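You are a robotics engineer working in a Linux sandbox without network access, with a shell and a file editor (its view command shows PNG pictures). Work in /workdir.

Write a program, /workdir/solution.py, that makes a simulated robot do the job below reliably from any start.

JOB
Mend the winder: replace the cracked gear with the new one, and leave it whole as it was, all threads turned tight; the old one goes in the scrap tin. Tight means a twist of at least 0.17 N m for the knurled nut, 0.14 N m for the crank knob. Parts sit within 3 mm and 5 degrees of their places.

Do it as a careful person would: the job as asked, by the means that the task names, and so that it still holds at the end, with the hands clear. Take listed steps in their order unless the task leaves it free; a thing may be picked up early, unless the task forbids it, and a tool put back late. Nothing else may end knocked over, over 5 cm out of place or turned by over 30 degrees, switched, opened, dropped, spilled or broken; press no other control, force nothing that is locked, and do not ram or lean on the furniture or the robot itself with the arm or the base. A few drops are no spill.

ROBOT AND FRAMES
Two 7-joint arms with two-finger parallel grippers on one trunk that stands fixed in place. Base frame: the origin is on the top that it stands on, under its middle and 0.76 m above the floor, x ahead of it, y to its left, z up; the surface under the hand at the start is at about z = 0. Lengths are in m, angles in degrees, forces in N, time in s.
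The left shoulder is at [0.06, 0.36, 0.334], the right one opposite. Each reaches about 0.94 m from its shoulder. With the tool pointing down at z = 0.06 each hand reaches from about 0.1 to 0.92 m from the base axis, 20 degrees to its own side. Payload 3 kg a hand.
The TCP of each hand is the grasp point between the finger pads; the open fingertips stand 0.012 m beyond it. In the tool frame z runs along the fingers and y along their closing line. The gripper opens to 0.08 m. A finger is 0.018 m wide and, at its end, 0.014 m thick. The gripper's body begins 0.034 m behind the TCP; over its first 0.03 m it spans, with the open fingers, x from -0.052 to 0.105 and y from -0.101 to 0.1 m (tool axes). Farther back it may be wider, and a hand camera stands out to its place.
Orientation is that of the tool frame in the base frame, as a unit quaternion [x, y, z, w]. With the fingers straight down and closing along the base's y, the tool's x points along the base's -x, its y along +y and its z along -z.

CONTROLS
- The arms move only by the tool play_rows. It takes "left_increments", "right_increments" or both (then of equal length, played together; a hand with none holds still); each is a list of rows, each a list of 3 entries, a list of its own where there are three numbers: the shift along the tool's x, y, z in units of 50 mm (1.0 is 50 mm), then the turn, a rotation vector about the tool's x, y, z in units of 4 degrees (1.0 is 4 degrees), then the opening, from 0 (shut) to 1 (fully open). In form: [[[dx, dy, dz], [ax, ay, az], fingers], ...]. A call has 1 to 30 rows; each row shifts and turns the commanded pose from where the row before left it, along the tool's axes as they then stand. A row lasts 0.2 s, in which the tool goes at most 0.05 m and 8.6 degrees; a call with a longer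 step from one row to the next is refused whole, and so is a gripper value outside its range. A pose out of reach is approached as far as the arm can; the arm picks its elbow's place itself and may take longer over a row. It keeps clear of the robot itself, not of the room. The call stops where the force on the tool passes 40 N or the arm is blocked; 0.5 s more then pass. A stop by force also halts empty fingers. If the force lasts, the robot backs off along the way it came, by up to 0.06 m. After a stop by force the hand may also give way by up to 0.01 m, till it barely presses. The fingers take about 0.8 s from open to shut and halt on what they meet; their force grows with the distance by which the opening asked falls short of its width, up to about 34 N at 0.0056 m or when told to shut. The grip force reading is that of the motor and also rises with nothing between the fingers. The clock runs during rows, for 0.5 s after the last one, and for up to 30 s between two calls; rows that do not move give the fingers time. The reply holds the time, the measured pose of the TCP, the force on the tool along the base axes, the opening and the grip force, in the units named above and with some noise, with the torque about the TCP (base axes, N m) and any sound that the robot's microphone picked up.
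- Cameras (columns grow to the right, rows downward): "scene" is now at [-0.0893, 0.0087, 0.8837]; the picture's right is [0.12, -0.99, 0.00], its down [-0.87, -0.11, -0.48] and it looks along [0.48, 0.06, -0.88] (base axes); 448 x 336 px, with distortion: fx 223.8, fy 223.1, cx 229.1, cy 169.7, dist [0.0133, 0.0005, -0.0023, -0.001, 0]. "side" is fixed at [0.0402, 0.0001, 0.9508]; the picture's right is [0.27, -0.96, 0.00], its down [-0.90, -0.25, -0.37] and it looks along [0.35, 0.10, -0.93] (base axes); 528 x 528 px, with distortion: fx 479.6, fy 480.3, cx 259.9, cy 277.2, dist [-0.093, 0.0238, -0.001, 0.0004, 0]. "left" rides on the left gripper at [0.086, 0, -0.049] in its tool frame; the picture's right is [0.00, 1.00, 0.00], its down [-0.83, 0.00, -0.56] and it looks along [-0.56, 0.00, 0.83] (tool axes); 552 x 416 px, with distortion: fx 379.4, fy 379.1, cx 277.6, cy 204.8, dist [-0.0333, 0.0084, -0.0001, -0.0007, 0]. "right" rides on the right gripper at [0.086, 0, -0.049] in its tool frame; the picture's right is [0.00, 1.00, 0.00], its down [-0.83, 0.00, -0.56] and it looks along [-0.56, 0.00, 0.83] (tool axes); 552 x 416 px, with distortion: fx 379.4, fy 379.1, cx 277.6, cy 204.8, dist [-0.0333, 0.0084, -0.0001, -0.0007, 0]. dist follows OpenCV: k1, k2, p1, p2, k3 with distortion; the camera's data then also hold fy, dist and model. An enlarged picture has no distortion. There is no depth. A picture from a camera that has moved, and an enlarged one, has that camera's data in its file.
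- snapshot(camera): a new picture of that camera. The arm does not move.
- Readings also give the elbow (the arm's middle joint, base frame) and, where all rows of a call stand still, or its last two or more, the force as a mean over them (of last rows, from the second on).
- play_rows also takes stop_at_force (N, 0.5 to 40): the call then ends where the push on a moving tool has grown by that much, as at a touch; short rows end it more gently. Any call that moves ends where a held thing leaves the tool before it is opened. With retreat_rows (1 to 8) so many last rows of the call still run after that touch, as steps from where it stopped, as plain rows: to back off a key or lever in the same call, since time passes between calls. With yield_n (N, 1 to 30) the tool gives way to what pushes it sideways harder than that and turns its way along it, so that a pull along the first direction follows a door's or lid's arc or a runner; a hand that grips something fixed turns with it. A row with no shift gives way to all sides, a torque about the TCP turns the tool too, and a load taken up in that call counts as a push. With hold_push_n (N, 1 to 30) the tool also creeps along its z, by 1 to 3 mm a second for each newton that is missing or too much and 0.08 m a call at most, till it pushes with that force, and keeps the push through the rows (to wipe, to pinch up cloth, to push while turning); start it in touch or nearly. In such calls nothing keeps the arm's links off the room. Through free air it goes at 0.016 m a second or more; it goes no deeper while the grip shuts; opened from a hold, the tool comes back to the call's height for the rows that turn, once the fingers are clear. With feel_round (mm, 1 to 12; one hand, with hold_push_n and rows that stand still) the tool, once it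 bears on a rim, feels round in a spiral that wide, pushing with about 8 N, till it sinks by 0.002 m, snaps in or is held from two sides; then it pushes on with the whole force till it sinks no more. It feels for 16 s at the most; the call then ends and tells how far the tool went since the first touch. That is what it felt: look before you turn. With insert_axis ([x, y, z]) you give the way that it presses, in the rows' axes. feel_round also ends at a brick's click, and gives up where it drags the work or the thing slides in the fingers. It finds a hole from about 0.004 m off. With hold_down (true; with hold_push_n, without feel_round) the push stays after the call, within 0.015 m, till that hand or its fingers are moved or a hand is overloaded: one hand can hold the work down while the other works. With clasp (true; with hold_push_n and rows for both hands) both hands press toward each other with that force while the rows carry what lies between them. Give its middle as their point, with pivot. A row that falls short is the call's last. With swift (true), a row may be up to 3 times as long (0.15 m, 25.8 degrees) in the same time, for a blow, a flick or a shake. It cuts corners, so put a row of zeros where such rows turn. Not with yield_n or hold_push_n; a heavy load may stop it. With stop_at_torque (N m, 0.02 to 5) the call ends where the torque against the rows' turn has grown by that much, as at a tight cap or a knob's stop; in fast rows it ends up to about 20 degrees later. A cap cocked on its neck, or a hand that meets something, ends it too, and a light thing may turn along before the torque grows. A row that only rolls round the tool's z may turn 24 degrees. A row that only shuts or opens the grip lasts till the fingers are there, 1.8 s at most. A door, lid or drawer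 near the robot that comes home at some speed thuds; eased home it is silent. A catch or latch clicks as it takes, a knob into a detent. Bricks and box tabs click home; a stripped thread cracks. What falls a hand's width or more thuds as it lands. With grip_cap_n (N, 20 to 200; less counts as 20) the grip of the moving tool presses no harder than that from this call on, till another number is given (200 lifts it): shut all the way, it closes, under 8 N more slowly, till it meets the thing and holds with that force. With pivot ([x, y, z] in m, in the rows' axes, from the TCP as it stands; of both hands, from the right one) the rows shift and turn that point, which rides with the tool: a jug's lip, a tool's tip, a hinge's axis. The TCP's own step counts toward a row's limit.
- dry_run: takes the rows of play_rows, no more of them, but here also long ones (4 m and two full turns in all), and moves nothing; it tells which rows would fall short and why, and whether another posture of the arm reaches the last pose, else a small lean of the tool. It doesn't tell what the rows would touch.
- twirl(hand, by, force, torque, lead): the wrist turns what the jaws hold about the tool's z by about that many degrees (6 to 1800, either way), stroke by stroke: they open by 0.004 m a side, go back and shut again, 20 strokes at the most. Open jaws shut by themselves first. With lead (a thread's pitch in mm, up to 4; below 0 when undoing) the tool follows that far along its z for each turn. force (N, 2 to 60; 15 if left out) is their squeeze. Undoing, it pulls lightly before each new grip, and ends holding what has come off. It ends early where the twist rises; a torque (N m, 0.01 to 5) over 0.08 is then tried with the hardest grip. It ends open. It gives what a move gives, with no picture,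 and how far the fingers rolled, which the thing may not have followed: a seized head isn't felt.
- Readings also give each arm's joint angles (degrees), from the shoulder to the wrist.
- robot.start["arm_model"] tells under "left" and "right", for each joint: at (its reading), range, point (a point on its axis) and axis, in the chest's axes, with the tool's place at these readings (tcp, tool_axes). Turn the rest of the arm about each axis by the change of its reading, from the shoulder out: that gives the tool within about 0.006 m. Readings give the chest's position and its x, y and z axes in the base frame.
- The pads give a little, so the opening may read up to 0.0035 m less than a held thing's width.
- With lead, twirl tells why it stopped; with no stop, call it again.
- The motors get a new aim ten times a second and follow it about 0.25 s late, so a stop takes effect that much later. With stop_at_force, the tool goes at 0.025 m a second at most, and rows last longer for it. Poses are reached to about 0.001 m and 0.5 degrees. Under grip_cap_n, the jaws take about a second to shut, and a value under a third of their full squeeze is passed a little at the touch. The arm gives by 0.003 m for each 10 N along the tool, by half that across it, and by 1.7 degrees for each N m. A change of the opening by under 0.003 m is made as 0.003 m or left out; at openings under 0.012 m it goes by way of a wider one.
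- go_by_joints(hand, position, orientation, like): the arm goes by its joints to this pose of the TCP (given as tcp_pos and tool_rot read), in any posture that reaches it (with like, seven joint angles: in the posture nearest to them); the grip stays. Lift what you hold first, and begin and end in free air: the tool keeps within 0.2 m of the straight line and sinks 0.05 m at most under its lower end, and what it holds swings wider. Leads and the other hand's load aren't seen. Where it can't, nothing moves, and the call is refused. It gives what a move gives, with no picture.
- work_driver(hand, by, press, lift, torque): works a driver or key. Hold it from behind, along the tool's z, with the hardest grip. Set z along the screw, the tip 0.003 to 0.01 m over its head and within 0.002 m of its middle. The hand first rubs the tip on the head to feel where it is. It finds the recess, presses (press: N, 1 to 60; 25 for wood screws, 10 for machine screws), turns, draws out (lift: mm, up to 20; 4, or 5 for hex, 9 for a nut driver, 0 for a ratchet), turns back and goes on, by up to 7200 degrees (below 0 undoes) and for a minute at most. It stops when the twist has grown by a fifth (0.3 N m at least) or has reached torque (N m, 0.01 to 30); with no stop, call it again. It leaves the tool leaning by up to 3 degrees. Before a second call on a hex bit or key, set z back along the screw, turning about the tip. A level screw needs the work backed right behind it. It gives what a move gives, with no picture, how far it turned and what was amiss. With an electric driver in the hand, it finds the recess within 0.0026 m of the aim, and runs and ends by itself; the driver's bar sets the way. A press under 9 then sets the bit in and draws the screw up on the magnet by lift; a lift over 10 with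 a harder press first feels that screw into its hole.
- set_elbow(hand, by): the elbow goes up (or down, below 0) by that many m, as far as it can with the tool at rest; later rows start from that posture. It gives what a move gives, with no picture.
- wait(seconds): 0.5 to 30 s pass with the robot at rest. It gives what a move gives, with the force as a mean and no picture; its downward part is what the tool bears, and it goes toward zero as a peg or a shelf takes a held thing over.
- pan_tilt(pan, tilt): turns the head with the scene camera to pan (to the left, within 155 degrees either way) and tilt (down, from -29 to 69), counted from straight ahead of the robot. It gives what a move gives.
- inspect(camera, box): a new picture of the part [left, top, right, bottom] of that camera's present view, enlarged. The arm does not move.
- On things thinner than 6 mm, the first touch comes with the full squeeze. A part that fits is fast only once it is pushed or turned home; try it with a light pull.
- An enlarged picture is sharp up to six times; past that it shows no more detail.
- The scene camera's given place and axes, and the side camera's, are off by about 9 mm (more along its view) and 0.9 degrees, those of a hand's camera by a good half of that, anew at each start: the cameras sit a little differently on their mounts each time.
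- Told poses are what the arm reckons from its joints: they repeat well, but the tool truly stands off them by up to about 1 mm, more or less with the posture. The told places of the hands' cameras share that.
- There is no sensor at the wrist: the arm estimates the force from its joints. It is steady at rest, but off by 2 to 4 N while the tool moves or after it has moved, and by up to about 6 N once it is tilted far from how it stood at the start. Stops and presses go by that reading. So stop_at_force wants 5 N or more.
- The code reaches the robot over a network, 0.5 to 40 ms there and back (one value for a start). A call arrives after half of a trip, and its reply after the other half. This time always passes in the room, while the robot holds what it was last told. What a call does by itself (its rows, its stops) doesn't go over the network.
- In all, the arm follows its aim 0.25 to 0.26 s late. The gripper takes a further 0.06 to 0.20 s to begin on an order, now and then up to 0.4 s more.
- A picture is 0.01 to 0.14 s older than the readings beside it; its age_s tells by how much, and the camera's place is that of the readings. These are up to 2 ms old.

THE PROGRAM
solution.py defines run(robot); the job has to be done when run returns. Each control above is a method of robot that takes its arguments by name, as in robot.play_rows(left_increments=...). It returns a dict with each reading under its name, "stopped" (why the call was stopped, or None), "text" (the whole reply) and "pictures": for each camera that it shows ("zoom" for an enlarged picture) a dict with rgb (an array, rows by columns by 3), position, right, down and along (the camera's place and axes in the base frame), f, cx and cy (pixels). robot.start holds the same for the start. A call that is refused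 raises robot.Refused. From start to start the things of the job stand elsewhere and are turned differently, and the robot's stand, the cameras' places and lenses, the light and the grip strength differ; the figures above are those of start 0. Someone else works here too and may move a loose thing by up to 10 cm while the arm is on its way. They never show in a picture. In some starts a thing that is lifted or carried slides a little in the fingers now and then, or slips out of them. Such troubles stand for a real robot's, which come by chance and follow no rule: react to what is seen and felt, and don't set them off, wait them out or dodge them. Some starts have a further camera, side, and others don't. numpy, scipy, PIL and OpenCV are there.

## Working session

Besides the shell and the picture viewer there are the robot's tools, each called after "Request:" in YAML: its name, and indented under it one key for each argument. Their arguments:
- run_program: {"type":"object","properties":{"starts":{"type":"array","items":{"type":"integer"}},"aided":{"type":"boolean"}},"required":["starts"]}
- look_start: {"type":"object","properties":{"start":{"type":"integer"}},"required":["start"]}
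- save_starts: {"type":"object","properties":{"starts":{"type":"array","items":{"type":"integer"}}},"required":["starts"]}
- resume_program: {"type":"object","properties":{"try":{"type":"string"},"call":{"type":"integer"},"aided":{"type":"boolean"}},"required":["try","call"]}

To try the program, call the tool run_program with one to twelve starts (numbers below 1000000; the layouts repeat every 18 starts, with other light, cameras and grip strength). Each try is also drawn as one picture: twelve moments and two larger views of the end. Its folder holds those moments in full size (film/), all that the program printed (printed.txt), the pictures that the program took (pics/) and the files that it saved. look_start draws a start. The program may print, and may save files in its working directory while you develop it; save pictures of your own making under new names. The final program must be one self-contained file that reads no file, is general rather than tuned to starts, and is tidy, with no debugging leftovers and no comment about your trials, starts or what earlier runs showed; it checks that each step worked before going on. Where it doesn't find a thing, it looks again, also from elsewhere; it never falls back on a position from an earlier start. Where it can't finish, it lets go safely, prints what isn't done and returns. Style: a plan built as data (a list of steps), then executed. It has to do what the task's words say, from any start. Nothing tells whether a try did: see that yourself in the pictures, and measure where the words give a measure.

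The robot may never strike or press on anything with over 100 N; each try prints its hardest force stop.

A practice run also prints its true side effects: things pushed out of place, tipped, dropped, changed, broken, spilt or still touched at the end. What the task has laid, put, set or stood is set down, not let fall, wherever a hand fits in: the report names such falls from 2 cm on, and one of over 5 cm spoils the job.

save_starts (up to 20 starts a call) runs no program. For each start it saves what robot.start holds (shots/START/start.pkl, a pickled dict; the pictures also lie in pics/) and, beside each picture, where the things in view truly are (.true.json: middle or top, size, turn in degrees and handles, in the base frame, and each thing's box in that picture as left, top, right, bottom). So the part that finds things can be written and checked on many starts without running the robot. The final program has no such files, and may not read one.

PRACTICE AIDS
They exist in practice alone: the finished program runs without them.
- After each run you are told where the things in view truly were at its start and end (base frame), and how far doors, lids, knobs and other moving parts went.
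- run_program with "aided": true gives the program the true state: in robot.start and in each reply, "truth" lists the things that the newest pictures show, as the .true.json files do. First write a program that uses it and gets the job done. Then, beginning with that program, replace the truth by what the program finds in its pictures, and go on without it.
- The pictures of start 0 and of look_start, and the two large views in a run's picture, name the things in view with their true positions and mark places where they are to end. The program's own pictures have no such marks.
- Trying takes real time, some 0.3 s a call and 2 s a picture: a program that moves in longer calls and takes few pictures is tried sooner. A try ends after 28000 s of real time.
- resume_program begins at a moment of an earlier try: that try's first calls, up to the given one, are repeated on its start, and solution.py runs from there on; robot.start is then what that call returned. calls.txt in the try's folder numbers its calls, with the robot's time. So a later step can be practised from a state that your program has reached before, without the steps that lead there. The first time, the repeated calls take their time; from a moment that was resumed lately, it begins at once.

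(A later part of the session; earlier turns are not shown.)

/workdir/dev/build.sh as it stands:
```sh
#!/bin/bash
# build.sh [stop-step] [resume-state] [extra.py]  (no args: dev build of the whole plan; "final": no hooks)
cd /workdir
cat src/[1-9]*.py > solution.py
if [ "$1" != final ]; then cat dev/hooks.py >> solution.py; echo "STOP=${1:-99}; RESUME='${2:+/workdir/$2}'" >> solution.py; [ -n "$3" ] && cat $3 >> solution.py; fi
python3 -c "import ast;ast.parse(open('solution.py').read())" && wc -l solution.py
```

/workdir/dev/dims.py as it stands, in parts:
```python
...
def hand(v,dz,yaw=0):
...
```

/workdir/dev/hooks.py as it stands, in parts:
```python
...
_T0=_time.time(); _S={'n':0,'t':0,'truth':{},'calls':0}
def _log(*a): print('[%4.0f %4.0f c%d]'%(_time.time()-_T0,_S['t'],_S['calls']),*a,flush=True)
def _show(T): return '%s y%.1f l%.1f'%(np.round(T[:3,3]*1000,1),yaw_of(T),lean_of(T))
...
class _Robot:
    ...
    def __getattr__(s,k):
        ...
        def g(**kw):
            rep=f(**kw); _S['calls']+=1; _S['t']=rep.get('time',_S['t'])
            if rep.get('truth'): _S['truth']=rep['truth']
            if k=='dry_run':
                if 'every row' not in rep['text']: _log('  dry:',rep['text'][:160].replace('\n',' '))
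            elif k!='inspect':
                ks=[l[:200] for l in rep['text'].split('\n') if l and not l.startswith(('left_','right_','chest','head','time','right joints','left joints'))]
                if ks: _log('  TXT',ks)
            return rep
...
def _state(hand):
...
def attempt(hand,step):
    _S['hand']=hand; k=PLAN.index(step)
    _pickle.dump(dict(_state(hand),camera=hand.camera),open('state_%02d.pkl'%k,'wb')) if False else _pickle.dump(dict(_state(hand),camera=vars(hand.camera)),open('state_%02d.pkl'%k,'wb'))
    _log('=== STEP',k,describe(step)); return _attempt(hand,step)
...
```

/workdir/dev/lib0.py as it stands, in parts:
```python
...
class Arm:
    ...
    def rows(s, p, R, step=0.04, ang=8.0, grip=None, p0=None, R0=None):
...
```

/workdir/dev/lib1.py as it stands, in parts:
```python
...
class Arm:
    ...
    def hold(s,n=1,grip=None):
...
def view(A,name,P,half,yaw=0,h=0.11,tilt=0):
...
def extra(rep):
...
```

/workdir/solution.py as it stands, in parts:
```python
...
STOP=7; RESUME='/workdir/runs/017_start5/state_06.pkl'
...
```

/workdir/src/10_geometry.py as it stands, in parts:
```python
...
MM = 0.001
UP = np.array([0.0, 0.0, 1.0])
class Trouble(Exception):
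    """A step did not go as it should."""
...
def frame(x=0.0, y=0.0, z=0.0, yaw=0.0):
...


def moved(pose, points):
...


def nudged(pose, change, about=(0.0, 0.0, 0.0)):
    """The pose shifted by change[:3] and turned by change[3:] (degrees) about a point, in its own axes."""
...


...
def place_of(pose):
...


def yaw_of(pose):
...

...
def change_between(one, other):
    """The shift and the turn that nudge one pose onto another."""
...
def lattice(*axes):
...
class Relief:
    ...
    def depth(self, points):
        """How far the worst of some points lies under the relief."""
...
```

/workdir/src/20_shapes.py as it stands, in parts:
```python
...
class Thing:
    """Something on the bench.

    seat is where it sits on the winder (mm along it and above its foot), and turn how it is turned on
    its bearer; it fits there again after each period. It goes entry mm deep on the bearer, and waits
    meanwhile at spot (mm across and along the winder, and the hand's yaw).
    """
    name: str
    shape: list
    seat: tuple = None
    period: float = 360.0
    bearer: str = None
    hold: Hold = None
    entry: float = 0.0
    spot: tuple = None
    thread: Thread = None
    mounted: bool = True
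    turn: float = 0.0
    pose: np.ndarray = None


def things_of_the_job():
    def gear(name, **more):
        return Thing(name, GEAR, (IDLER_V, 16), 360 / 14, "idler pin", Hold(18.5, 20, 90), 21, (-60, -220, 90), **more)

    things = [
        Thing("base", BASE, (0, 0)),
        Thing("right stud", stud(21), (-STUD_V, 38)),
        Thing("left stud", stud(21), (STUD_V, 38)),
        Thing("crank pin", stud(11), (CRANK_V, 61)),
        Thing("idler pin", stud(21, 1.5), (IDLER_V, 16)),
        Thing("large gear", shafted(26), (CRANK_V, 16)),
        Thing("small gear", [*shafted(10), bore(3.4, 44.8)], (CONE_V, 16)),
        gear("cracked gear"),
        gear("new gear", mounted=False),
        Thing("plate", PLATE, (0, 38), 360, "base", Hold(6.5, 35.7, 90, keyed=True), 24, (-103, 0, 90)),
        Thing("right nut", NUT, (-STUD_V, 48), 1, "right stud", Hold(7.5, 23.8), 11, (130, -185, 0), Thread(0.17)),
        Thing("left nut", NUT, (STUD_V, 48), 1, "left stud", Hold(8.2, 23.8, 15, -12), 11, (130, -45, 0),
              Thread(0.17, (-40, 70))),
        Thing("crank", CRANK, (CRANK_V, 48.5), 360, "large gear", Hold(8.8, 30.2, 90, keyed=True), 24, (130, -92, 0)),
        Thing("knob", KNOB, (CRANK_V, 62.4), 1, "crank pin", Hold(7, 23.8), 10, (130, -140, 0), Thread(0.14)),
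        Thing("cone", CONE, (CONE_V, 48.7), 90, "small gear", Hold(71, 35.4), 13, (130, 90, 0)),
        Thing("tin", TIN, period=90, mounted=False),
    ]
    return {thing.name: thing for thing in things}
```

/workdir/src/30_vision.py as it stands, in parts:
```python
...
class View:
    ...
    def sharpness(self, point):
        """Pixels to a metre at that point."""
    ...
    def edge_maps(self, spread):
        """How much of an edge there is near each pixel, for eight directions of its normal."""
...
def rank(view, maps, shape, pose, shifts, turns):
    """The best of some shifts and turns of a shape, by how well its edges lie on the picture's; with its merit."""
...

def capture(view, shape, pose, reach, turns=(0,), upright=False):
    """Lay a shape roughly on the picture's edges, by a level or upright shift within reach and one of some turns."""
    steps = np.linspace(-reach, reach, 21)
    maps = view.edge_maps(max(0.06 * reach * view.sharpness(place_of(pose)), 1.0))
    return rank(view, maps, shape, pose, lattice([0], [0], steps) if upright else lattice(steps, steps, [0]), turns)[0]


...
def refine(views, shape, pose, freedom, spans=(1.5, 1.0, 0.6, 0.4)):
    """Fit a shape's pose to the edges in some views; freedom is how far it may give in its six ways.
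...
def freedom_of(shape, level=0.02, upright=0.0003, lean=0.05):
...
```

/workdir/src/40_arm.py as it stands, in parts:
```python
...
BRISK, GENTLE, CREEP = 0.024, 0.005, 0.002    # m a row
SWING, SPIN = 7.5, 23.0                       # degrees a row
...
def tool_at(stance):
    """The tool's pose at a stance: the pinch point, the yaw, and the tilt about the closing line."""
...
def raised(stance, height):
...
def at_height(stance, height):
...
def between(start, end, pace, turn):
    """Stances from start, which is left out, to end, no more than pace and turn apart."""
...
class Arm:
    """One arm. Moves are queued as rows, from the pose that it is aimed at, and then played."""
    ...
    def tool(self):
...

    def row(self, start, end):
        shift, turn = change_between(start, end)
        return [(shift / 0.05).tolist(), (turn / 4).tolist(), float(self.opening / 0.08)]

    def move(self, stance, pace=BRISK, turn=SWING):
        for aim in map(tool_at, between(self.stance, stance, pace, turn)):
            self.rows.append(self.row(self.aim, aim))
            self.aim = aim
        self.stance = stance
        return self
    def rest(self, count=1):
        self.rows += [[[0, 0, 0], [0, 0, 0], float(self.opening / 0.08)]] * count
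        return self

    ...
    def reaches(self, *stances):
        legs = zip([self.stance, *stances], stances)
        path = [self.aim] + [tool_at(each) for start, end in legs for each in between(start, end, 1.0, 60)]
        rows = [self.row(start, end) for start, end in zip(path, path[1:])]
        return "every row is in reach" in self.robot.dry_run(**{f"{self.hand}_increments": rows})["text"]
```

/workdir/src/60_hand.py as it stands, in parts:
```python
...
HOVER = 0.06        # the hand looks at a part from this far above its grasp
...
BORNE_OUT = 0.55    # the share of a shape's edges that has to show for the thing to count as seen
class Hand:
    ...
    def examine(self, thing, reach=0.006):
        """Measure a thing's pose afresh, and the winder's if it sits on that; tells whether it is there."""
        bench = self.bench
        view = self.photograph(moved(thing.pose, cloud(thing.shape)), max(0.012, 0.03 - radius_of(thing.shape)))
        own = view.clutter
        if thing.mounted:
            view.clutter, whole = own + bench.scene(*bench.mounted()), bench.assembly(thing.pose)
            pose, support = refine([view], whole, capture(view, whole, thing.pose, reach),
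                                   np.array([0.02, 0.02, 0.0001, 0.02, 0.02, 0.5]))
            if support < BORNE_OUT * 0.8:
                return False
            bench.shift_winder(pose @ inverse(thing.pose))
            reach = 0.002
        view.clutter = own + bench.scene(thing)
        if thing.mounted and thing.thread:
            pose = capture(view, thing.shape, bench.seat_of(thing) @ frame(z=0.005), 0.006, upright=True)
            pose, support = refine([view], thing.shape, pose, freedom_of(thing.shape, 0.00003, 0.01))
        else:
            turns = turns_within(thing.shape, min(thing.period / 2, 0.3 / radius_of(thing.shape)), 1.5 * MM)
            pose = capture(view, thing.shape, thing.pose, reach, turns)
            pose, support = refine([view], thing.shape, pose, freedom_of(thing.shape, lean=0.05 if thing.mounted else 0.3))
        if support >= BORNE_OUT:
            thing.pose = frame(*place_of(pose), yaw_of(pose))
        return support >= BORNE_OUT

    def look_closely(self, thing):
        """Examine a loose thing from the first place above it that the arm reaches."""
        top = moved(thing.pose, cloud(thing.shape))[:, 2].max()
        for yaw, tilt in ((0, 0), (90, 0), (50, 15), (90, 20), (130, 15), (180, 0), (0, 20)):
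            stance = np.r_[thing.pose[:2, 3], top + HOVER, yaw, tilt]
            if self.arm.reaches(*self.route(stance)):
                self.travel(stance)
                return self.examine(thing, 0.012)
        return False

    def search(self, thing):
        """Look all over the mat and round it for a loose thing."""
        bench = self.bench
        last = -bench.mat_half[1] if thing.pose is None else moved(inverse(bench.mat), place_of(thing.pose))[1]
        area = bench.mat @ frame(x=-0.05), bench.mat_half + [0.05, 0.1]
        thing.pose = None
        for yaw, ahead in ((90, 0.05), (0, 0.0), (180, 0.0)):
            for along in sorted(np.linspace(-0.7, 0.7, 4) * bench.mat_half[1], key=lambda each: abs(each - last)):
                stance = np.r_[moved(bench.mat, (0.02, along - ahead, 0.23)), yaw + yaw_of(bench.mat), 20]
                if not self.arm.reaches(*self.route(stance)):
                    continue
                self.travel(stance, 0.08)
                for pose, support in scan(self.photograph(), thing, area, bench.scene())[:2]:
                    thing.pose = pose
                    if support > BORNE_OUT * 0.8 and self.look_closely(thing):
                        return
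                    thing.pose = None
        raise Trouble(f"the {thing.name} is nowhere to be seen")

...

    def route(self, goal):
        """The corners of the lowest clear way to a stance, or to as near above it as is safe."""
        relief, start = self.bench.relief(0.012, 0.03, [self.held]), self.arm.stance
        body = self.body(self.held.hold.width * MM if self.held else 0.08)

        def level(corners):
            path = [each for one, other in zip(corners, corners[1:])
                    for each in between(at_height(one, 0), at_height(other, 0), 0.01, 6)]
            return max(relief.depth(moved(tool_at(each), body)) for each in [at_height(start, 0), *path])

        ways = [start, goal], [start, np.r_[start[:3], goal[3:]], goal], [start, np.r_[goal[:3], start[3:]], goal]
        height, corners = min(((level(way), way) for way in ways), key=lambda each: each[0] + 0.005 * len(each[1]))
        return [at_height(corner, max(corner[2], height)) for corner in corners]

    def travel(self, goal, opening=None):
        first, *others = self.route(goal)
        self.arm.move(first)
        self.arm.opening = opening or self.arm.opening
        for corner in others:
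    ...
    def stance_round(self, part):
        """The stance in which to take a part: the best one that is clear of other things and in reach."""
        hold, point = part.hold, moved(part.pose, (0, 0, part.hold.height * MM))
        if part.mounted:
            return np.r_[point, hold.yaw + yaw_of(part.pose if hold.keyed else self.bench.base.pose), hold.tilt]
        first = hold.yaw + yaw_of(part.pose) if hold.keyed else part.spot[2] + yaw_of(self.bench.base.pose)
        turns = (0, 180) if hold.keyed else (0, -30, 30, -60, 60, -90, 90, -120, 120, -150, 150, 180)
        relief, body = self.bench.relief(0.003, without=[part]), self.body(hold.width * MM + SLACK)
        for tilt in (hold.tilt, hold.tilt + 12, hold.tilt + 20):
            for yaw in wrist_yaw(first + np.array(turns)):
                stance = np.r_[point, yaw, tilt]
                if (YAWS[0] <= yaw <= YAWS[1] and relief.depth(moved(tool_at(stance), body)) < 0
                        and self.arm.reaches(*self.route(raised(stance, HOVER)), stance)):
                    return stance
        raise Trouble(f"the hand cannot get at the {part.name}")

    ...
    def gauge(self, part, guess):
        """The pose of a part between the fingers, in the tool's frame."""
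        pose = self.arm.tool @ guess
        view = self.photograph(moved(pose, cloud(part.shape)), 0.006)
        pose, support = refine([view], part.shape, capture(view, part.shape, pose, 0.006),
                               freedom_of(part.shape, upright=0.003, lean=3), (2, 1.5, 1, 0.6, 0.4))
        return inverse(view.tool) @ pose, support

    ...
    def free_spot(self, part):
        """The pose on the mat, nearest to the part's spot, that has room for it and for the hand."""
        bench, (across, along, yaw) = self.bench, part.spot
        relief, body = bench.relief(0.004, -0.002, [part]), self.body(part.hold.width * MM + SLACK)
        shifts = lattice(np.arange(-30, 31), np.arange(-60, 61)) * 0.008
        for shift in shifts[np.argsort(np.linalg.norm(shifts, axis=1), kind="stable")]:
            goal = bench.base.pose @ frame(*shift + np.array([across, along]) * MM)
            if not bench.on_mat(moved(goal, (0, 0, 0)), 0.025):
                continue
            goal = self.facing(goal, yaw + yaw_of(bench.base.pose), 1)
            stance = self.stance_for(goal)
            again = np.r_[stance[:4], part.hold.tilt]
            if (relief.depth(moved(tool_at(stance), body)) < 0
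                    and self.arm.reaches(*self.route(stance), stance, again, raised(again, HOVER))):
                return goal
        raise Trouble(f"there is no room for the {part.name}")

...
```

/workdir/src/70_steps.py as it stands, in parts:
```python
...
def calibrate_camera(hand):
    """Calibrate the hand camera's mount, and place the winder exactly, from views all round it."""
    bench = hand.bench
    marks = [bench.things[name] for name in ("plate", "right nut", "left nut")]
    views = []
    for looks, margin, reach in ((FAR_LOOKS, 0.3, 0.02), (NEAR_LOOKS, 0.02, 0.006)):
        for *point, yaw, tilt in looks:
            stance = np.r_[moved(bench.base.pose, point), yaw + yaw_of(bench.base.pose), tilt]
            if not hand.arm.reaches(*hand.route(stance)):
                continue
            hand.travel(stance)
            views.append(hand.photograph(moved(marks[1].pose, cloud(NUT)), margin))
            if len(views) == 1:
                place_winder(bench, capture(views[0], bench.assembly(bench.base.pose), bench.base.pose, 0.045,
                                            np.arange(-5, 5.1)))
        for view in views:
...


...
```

Request:
resume_program:
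  try: "017_start5"
  call: 52
  aided: true

```text
start 5: the program ran to its end; ended at 158 s after 31 calls; force stops 0; side effects: none; picture: runs/018_start5/film.png
truly, at the start (base frame, m): large gear middle [0.355, 0.08, 0.047], turned -90.0 degrees; new gear middle [0.295, -0.12, 0.018], turned -90.0 degrees; bridge plate middle [0.355, 0.13, 0.051], turned -90.0 degrees; crank middle [0.355, 0.055, 0.081], turned -90.0 degrees; winding cone middle [0.355, 0.194, 0.105], turned -90.0 degrees; knurled nut middle [0.355, 0.262, 0.062], turned -90.0 degrees; knurled nut middle [0.355, -0.002, 0.062], turned -90.0 degrees; crank knob middle [0.355, 0.08, 0.08], turned -90.0 degrees; cracked gear middle [0.355, 0.151, 0.034], turned -90.0 degrees; scrap tin top [0.445, -0.145, 0.012], turned -90.0 degrees; bottle cap middle [0.659, 0.505, 0.185], turned -78.0 degrees; butterfly ornament middle [0.845, 0.353, 0.295], turned -90.0 degrees; water bottle middle [0.659, 0.505, 0.094], turned -78.0 degrees; aerial cable end middle [0.831, 0.167, 0.363]; scrap tin middle [0.445, -0.145, 0.019], turned -90.0 degrees; clip jaw middle [0.838, 0.063, 0.346], turned to 1.9 degrees (shut -18.0, open 28.0)
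truly, at the end (base frame, m): large gear middle [0.355, 0.08, 0.047], turned -90.0 degrees; small gear middle [0.355, 0.194, 0.047], turned -90.0 degrees; new gear middle [0.295, -0.12, 0.018], turned -90.0 degrees; bridge plate middle [0.355, 0.13, 0.051], turned -90.0 degrees; crank middle [0.355, 0.055, 0.08], turned -88.0 degrees; winding cone middle [0.486, 0.219, 0.056], turned -89.0 degrees; knurled nut middle [0.355, 0.262, 0.062], turned -90.0 degrees; knurled nut middle [0.355, -0.002, 0.062], turned -90.0 degrees; crank knob middle [0.355, 0.08, 0.083], turned -101.0 degrees; cracked gear middle [0.355, 0.151, 0.034], turned -90.0 degrees; scrap tin top [0.445, -0.145, 0.012], turned -90.0 degrees; winder base middle [0.355, 0.13, 0.068], turned -90.0 degrees; work board middle [0.375, 0.13, 0.004], turned -90.0 degrees; scrap tin middle [0.445, -0.145, 0.019], turned -90.0 degrees; winder leaflet middle [0.666, 0.091, 0.133], turned -89.0 degrees; wrist strap middle [0.276, -0.28, 0.002]
truly, parts that move: clip jaw turns from -18 (shut) to 28 (open) degrees: 1.9 at the start, 1.9 to 1.9 on the way, 1.9 at the end
y 1  at [354.6  81.   76.9   0.1  -0.1] e [-0.3 -0.1 -0.4  0.1 -0.1] F [-0.7  2.1 -1.6] Mz -0.06 op 0.0342 0.1
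[ 100  112 c66] --- open+shut in one call
[ 103  113 c67]   play 1 {'grip_cap_n': 200} at [354.6  80.4  76.9   0.1  -0.1] e [-0.3 -0.7 -0.4  0.1 -0.1] F [-0.6 -1.3 -0.9] Mz -0.04 op 0.0241 37.1
[ 108  115 c68]   play 2  at [354.8  80.5  77.2   0.1  -0.1] e [-0.1 -0.7 -0.1  0.1 -0.1] F [ 0.2 -1.4  0.5] Mz 0.02 op 0.0241 37.0
[ 112  116 c69]   play 2  at [354.7  80.5  76.5   0.1  -0.1] e [-0.2 -0.7 -0.8  0.1 -0.1] F [ 0.  -1.2 -0.3] Mz -0.01 op 0.0241 37.0
[ 116  117 c70]   play 2  at [354.5  80.6  76.    0.1  -0.1] e [-0.4 -0.6 -1.3  0.1 -0.1] F [-0.5 -0.4 -0.2] Mz 0.02 op 0.0241 36.8
[ 118  118 c71]   play 1  at [354.5  81.2  76.7   0.1  -0.1] e [-0.4  0.  -0.6  0.1 -0.1] F [-0.9  2.3 -0.2] Mz 0.01 op 0.0342 0.0
[ 118  118 c71] --- strokes, separate
[ 135  122 c72]   play 12  at [355.3  81.   77.4 240.1  -0.2] e [ 0.4 -0.2 -0.6  0.1 -0.2] F [-0.1  1.7 -1.6] Mz 0.19 op 0.0241 36.8
[ 137  124 c73]   play 1  at [354.1  81.1  77.5 240.1  -0.2] e [-0.8 -0.1 -0.5  0.1 -0.2] F [-0.5  1.9 -1.1] Mz 0.06 op 0.0342 0.1
[ 140  127 c74]   play 11  at [354.6  80.9  77.7  -0.3  -0.2] e [-0.2 -0.3 -0.3 -0.3 -0.2] F [-1.2  1.  -1.6] Mz 0.11 op 0.0342 0.1
[ 153  130 c75]   play 12  at [354.8  80.4  78.5 240.3  -0. ] e [-0.1 -0.8 -0.1  0.3 -0. ] F [-2.1 -5.2 -2.6] Mz 0.24 op 0.0241 37.2
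[ 155  131 c76]   play 1  at [355.3  81.   79.2 239.8  -0. ] e [ 0.4 -0.2  0.6 -0.2 -0. ] F [-2.2 -2.1 -2.9] Mz 0.2 op 0.0342 0.1
[ 157  134 c77]   play 11  at [355.   80.7  79.1  -0.3   0.1] e [ 0.1 -0.5  0.5 -0.3  0.1] F [-0.8  0.8 -1. ] Mz 0.16 op 0.0342 0.1
[ 170  137 c78]   play 12  at [354.9  80.7  79.8 239.8   0.1] e [ 0.  -0.5  0.5 -0.2  0.1] F [-1.2 -1.6 -1.2] Mz 0.14 op 0.0239 37.0
[ 172  138 c79]   play 1  at [354.9  80.8  79.9 239.8   0.1] e [ 0.  -0.4  0.6 -0.2  0.1] F [-0.8 -0.8 -1.2] Mz 0.12 op 0.034 0.0
[ 174  141 c80]   play 11  at [354.6  80.9  80.3  -0.6  -0. ] e [-0.3 -0.3  1.  -0.6 -0. ] F [-0.9  1.3  0.4] Mz 0.12 op 0.034 0.1
[ 174  141 c80] --- strokes, one call ending open
[ 188  147 c81]   play 24  at [354.7  80.9  81.6  -0.3  -0.1] e [-0.2 -0.3  1.6 -0.3 -0.1] F [ 0.2  1.4 -0.3] Mz 0.18 op 0.034 0.0
[ 201  152 c82]   play 24  at [354.4  80.9  82.8  -0.3  -0.1] e [-0.5 -0.3  2.2 -0.3 -0.1] F [ 0.2  0.1 -2.7] Mz 0.06 op 0.034 0.1
[ 215  158 c83]   play 24  at [355.   81.5  83.2  -0.3  -0. ] e [ 0.1  0.3  1.9 -0.3 -0. ] F [-0.5  1.1  0.8] Mz 0.13 op 0.0336 0.0
```

```bash
cd /workdir && cut -c1-170 runs/018_start5/printed.txt | head -22; grep -v "^left\|^chest\|^head" runs/018_start5/calls.txt | tail -3; ls runs/018_start5
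```

```text
[  70    0 c52] === STEP 6 test knob
[  72   86 c53]   play 14  at [353.2  81.8 241.8   0.1  -0.2] e [-1.4  0.7 -1.1  0.4 -0.2] F [-2.4  0.1 -0.8] Mz 0.13 op 0.0356 0.0
[  74   86 c54] 001_knob OK sup [0.91, 0.93] [354.9  81.2  70.3] y-0.1 l0.0 d [ 0.2  0.1 -0.2] y0.1 l0.0 base d [0.1 0.1 0. ] y0.1 TRUE [0.355, 0.08, 0.08] y-90.0 t0 [0.0
[  79   96 c56]   play 37 {'stop_at_force': 8} at [354.7  81.   77.4  -0.5  -0.2] e [-0.1 -0.1  0.1 -0.3 -0.2] F [-1.1  0.8 -1.6] Mz 0.21 op 0.0356 0.1
[  79   96 c56] --- rolls in free air
[  81   98 c57]   play 11  at [354.2  81.1  77.3 240.3  -0.1] e [-0.6 -0.1  0.   0.3 -0.1] F [-1.4  1.1 -1.8] Mz 0.06 op 0.0356 0.0
[  83  101 c58]   play 11  at [354.5  80.7  76.9  -0.3   0.2] e [-0.4 -0.5 -0.4 -0.3  0.2] F [-0.1  1.2 -2.2] Mz 0.15 op 0.0356 0.1
[  86  104 c59]   play 11  at [355.2  80.9  76.3 240.5  -0.2] e [ 0.3 -0.3 -1.   0.5 -0.2] F [-1.4  0.7 -1.8] Mz 0.02 op 0.0356 0.1
[  88  106 c60]   play 11  at [354.   81.4  77.   -0.5  -0.2] e [-0.8  0.2 -0.3 -0.5 -0.2] F [-1.4  3.3 -0.6] Mz 0.04 op 0.0356 0.1
[  88  106 c60] --- shut/open separate
[  90  108 c61]   play 1 {'grip_cap_n': 200} at [354.6  80.3  77.   -0.3  -0.2] e [-0.2 -0.9 -0.3 -0.3 -0.2] F [-2.1  1.3  0.3] Mz 0.07 op 0.0241 37.1
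[  92  108 c62]   play 1  at [354.6  81.6  76.9   0.1  -0.2] e [-0.2  0.4 -0.4  0.1 -0.2] F [-1.1  2.9 -0.4] Mz 0.02 op 0.0342 0.0
[  94  109 c63]   play 1 {'grip_cap_n': 200} at [354.6  80.6  76.8   0.1  -0.1] e [-0.3 -0.6 -0.5  0.1 -0.1] F [-1.4  0.2  0.1] Mz -0.01 op 0.0241 37.1
[  96  110 c64]   play 1  at [354.5  81.5  76.9   0.1  -0.1] e [-0.4  0.3 -0.4  0.1 -0.1] F [-0.8  2.5 -1.6] Mz -0.01 op 0.0342 0.2
[  98  111 c65]   play 1 {'grip_cap_n': 200} at [354.6  80.3  76.6   0.1  -0.1] e [-0.3 -0.8 -0.7  0.1 -0.1] F [-1.   0.2 -1.3] Mz -0.02 op 0.0241 36.9
[ 100  112 c66]   play 1  at [354.6  81.   76.9   0.1  -0.1] e [-0.3 -0.1 -0.4  0.1 -0.1] F [-0.7  2.1 -1.6] Mz -0.06 op 0.0342 0.1
[ 100  112 c66] --- open+shut in one call
[ 103  113 c67]   play 1 {'grip_cap_n': 200} at [354.6  80.4  76.9   0.1  -0.1] e [-0.3 -0.7 -0.4  0.1 -0.1] F [-0.6 -1.3 -0.9] Mz -0.04 op 0.0241 37.1
[ 108  115 c68]   play 2  at [354.8  80.5  77.2   0.1  -0.1] e [-0.1 -0.7 -0.1  0.1 -0.1] F [ 0.2 -1.4  0.5] Mz 0.02 op 0.0241 37.0
[ 112  116 c69]   play 2  at [354.7  80.5  76.5   0.1  -0.1] e [-0.2 -0.7 -0.8  0.1 -0.1] F [ 0.  -1.2 -0.3] Mz -0.01 op 0.0241 37.0
[ 116  117 c70]   play 2  at [354.5  80.6  76.    0.1  -0.1] e [-0.4 -0.6 -1.3  0.1 -0.1] F [-0.5 -0.4 -0.2] Mz 0.02 op 0.0241 36.8
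[ 118  118 c71]   play 1  at [354.5  81.2  76.7   0.1  -0.1] e [-0.4  0.  -0.6  0.1 -0.1] F [-0.9  2.3 -0.2] Mz 0.01 op 0.0342 0.0
81 146.6 s play_rows
82 152.4 s play_rows
83 158.3 s play_rows
001_knob.jpg
001_knob.pkl
calls.txt
film
film.png
pics
printed.txt
solution.py
state_06.pkl
```

```bash
cd /workdir
python3 - <<'E'
p='dev/hooks.py'; s=open(p).read()
s=s.replace("""def _log(*a): print('[%4.0f %4.0f c%d]'%(_time.time()-_T0,_S['t'],_S['calls']),*a,flush=True)""",
"""_print=print; _LOG=open('log.txt','a')
def _log(*a): _print('[%4.0f %4.0f c%d]'%(_time.time()-_T0,_S['t'],_S['calls']),*a,flush=True,file=_LOG)
def print(*a): _print(*a); _log('PRINT',*a)""")
s=s.replace("""ks=[l[:200] for l in""","""ks=[l[:110] for l in""")
s=s.replace("""_pickle.dump(dict(_state(hand),camera=hand.camera),open('state_%02d.pkl'%k,'wb')) if False else ""","")
open(p,'w').write(s)

p='src/40_arm.py'; s=open(p).read()
s=s.replace('''    def row(self, start, end):
        shift, turn = change_between(start, end)
        return [(shift / 0.05).tolist(), (turn / 4).tolist(), float(self.opening / 0.08)]

    def move(self, stance, pace=BRISK, turn=SWING):
        for aim in map(tool_at, between(self.stance, stance, pace, turn)):
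            self.rows.append(self.row(self.aim, aim))
            self.aim = aim
''','''    def row(self, shift, turn):
        return [(shift / 0.05).tolist(), (turn / 4).tolist(), float(self.opening / 0.08)]

    def move(self, stance, pace=BRISK, turn=SWING):
        for aim in map(tool_at, between(self.stance, stance, pace, turn)):
            shift, swing = change_between(self.aim, aim)
            shift = np.round(shift, 4)        # the arm takes its steps in tenths of a millimetre
            self.rows.append(self.row(shift, swing))
            self.aim = nudged(self.aim, np.r_[shift, swing])
''')
s=s.replace('''        self.rows += [[[0, 0, 0], [0, 0, 0], float(self.opening / 0.08)]] * count
''','''        self.rows += [self.row(np.zeros(3), np.zeros(3))] * count
''')
s=s.replace("rows = [self.row(start, end) for start, end in zip(path, path[1:])]","rows = [self.row(*change_between(start, end)) for start, end in zip(path, path[1:])]")
open(p,'w').write(s)

p='src/30_vision.py'; s=open(p).read()
s=s.replace('''def capture(view, shape, pose, reach, turns=(0,), upright=False):
    """Lay a shape roughly on the picture's edges, by a level or upright shift within reach and one of some turns."""
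    steps = np.linspace(-reach, reach, 21)
    maps = view.edge_maps(max(0.06 * reach * view.sharpness(place_of(pose)), 1.0))
    return rank(view, maps, shape, pose, lattice([0], [0], steps) if upright else lattice(steps, steps, [0]), turns)[0]
''','''def capture(view, shape, pose, reach, turns=(0,), ways=np.eye(3)[:2]):
    """Lay a shape roughly on the picture's edges, by a shift within reach along some ways and one of some turns."""
    shifts = lattice(*[np.linspace(-reach, reach, 21)] * len(ways)) @ ways
    maps = view.edge_maps(max(0.06 * reach * view.sharpness(place_of(pose)), 1.0))
    return rank(view, maps, shape, pose, shifts, turns)[0]
''')
open(p,'w').write(s)

p='src/60_hand.py'; s=open(p).read()
s=s.replace("0.006, upright=True)","0.006, ways=[UP])")
s=s.replace('''        pose, support = refine([view], part.shape, capture(view, part.shape, pose, 0.006),
                               freedom_of(part.shape, upright=0.003, lean=3), (2, 1.5, 1, 0.6, 0.4))
''','''        pose = capture(view, part.shape, pose, 0.005, ways=view.tool[:3, ::2][:, :2].T)
        pose, support = refine([view], part.shape, pose, freedom_of(part.shape, upright=0.003, lean=3))
''').replace("ways=view.tool[:3, ::2][:, :2].T","ways=view.tool[:3, [0, 2]].T")
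s=s.replace('''        """The corners of the lowest clear way to a stance, or to as near above it as is safe."""
        relief, start = self.bench.relief(0.012, 0.03, [self.held]), self.arm.stance
        body = self.body(self.held.hold.width * MM if self.held else 0.08)

        def level(corners):
            path = [each for one, other in zip(corners, corners[1:])
                    for each in between(at_height(one, 0), at_height(other, 0), 0.01, 6)]
            return max(relief.depth(moved(tool_at(each), body)) for each in [at_height(start, 0), *path])

        ways = [start, goal], [start, np.r_[start[:3], goal[3:]], goal], [start, np.r_[goal[:3], start[3:]], goal]
        height, corners = min(((level(way), way) for way in ways), key=lambda each: each[0] + 0.005 * len(each[1]))
        return [at_height(corner, max(corner[2], height)) for corner in corners]

    def travel(self, goal, opening=None):
        first, *others = self.route(goal)
        self.arm.move(first)
''','''        """The corners of a low, clear way to a stance, or to as near above it as is safe; None if out of reach."""
        relief, start = self.bench.relief(0.012, 0.03, [self.held]), self.arm.stance
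        body = self.body(self.held.hold.width * MM if self.held else 0.08)

        def lifted(corners):
            path = [corners[0], *(each for leg in zip(corners, corners[1:]) for each in between(*leg, 0.01, 6))]
            height = max(relief.depth(moved(tool_at(at_height(each, 0)), body)) for each in path)
            return [at_height(corner, max(corner[2], height)) for corner in corners]

        detour = (start + goal) / 2 + [0.1, 0, 0, 0, 0]
        ways = [[start, goal], [start, np.r_[start[:3], goal[3:]], goal], [start, np.r_[goal[:3], start[3:]], goal]]
        ways = sorted(map(lifted, ways), key=lambda way: way[0][2] + way[-1][2] + 0.01 * len(way))
        for way in [*ways, lifted([start, detour, goal])]:
            if self.arm.reaches(*way, *lifted([goal])):
                return way + lifted([goal])
        return None

    def travel(self, goal, opening=None):
        corners = self.route(goal)
        if corners is None:
            raise Trouble("the arm finds no way")
        first, *others = corners
        self.arm.move(first)
''')
s=s.replace("if self.arm.reaches(*self.route(stance)):","if self.route(stance):")
s=s.replace("if not self.arm.reaches(*self.route(stance)):","if not self.route(stance):")
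s=s.replace("self.arm.reaches(*self.route(raised(stance, HOVER)), stance))","self.route(raised(stance, HOVER), stance))")
s=s.replace("self.arm.reaches(*self.route(stance), stance, again, raised(again, HOVER)))","self.route(stance, stance, again, raised(again, HOVER)))")
s=s.replace("def route(self, goal):","def route(self, goal, *then):").replace("if self.arm.reaches(*way, *lifted([goal])):","if self.arm.reaches(*way, *lifted([goal]), *then):")
s=s.replace('''        """The corners of a low, clear way to a stance, or to as near above it as is safe; None if out of reach."""
''','''        """The corners of a low, clear way to a stance, or to as near above it as is safe.

        None if the arm cannot follow it, and go on from there to the further stances.
        """
''')
s=s.replace('''freedom_of(thing.shape, lean=0.05 if thing.mounted else 0.3))''','''freedom_of(thing.shape, lean=thing.wobble))''')
s=s.replace('''        if support >= BORNE_OUT:
            thing.pose = frame(*place_of(pose), yaw_of(pose))
''','''        if support >= BORNE_OUT:
            thing.pose = pose if thing.wobble > 1 else frame(*place_of(pose), yaw_of(pose))
''')
open(p,'w').write(s)

p='src/70_steps.py'; s=open(p).read()
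s=s.replace("if not hand.arm.reaches(*hand.route(stance)):","if not hand.route(stance):")
open(p,'w').write(s)

p='src/20_shapes.py'; s=open(p).read()
s=s.replace('''    thread: Thread = None
    mounted''','''    thread: Thread = None
    wobble: float = 0.1
    mounted''').replace('''24, (130, -92, 0)),''','''24, (130, -92, 0),
              wobble=3),''')
open(p,'w').write(s)
E
grep -n "reaches" src/*.py; dev/build.sh
```

```text
src/10_geometry.py:162:        self.reaches = np.tile(np.r_[radii, radii[::-1]], count)
src/10_geometry.py:166:        return polar(self.reaches, self.angles)
src/10_geometry.py:170:        return np.hypot(*flat.T) - np.interp(angles, self.angles, self.reaches, period=360)
src/40_arm.py:108:    def reaches(self, *stances):
src/60_hand.py:61:        """Examine a loose thing from the first place above it that the arm reaches."""
src/60_hand.py:113:            if self.arm.reaches(*way, *lifted([goal]), *then):
src/70_steps.py:79:        if not hand.arm.reaches(at_yaw(stance, low)):
src/70_steps.py:81:        elif not hand.arm.reaches(at_yaw(stance, high)):
1441 solution.py
```

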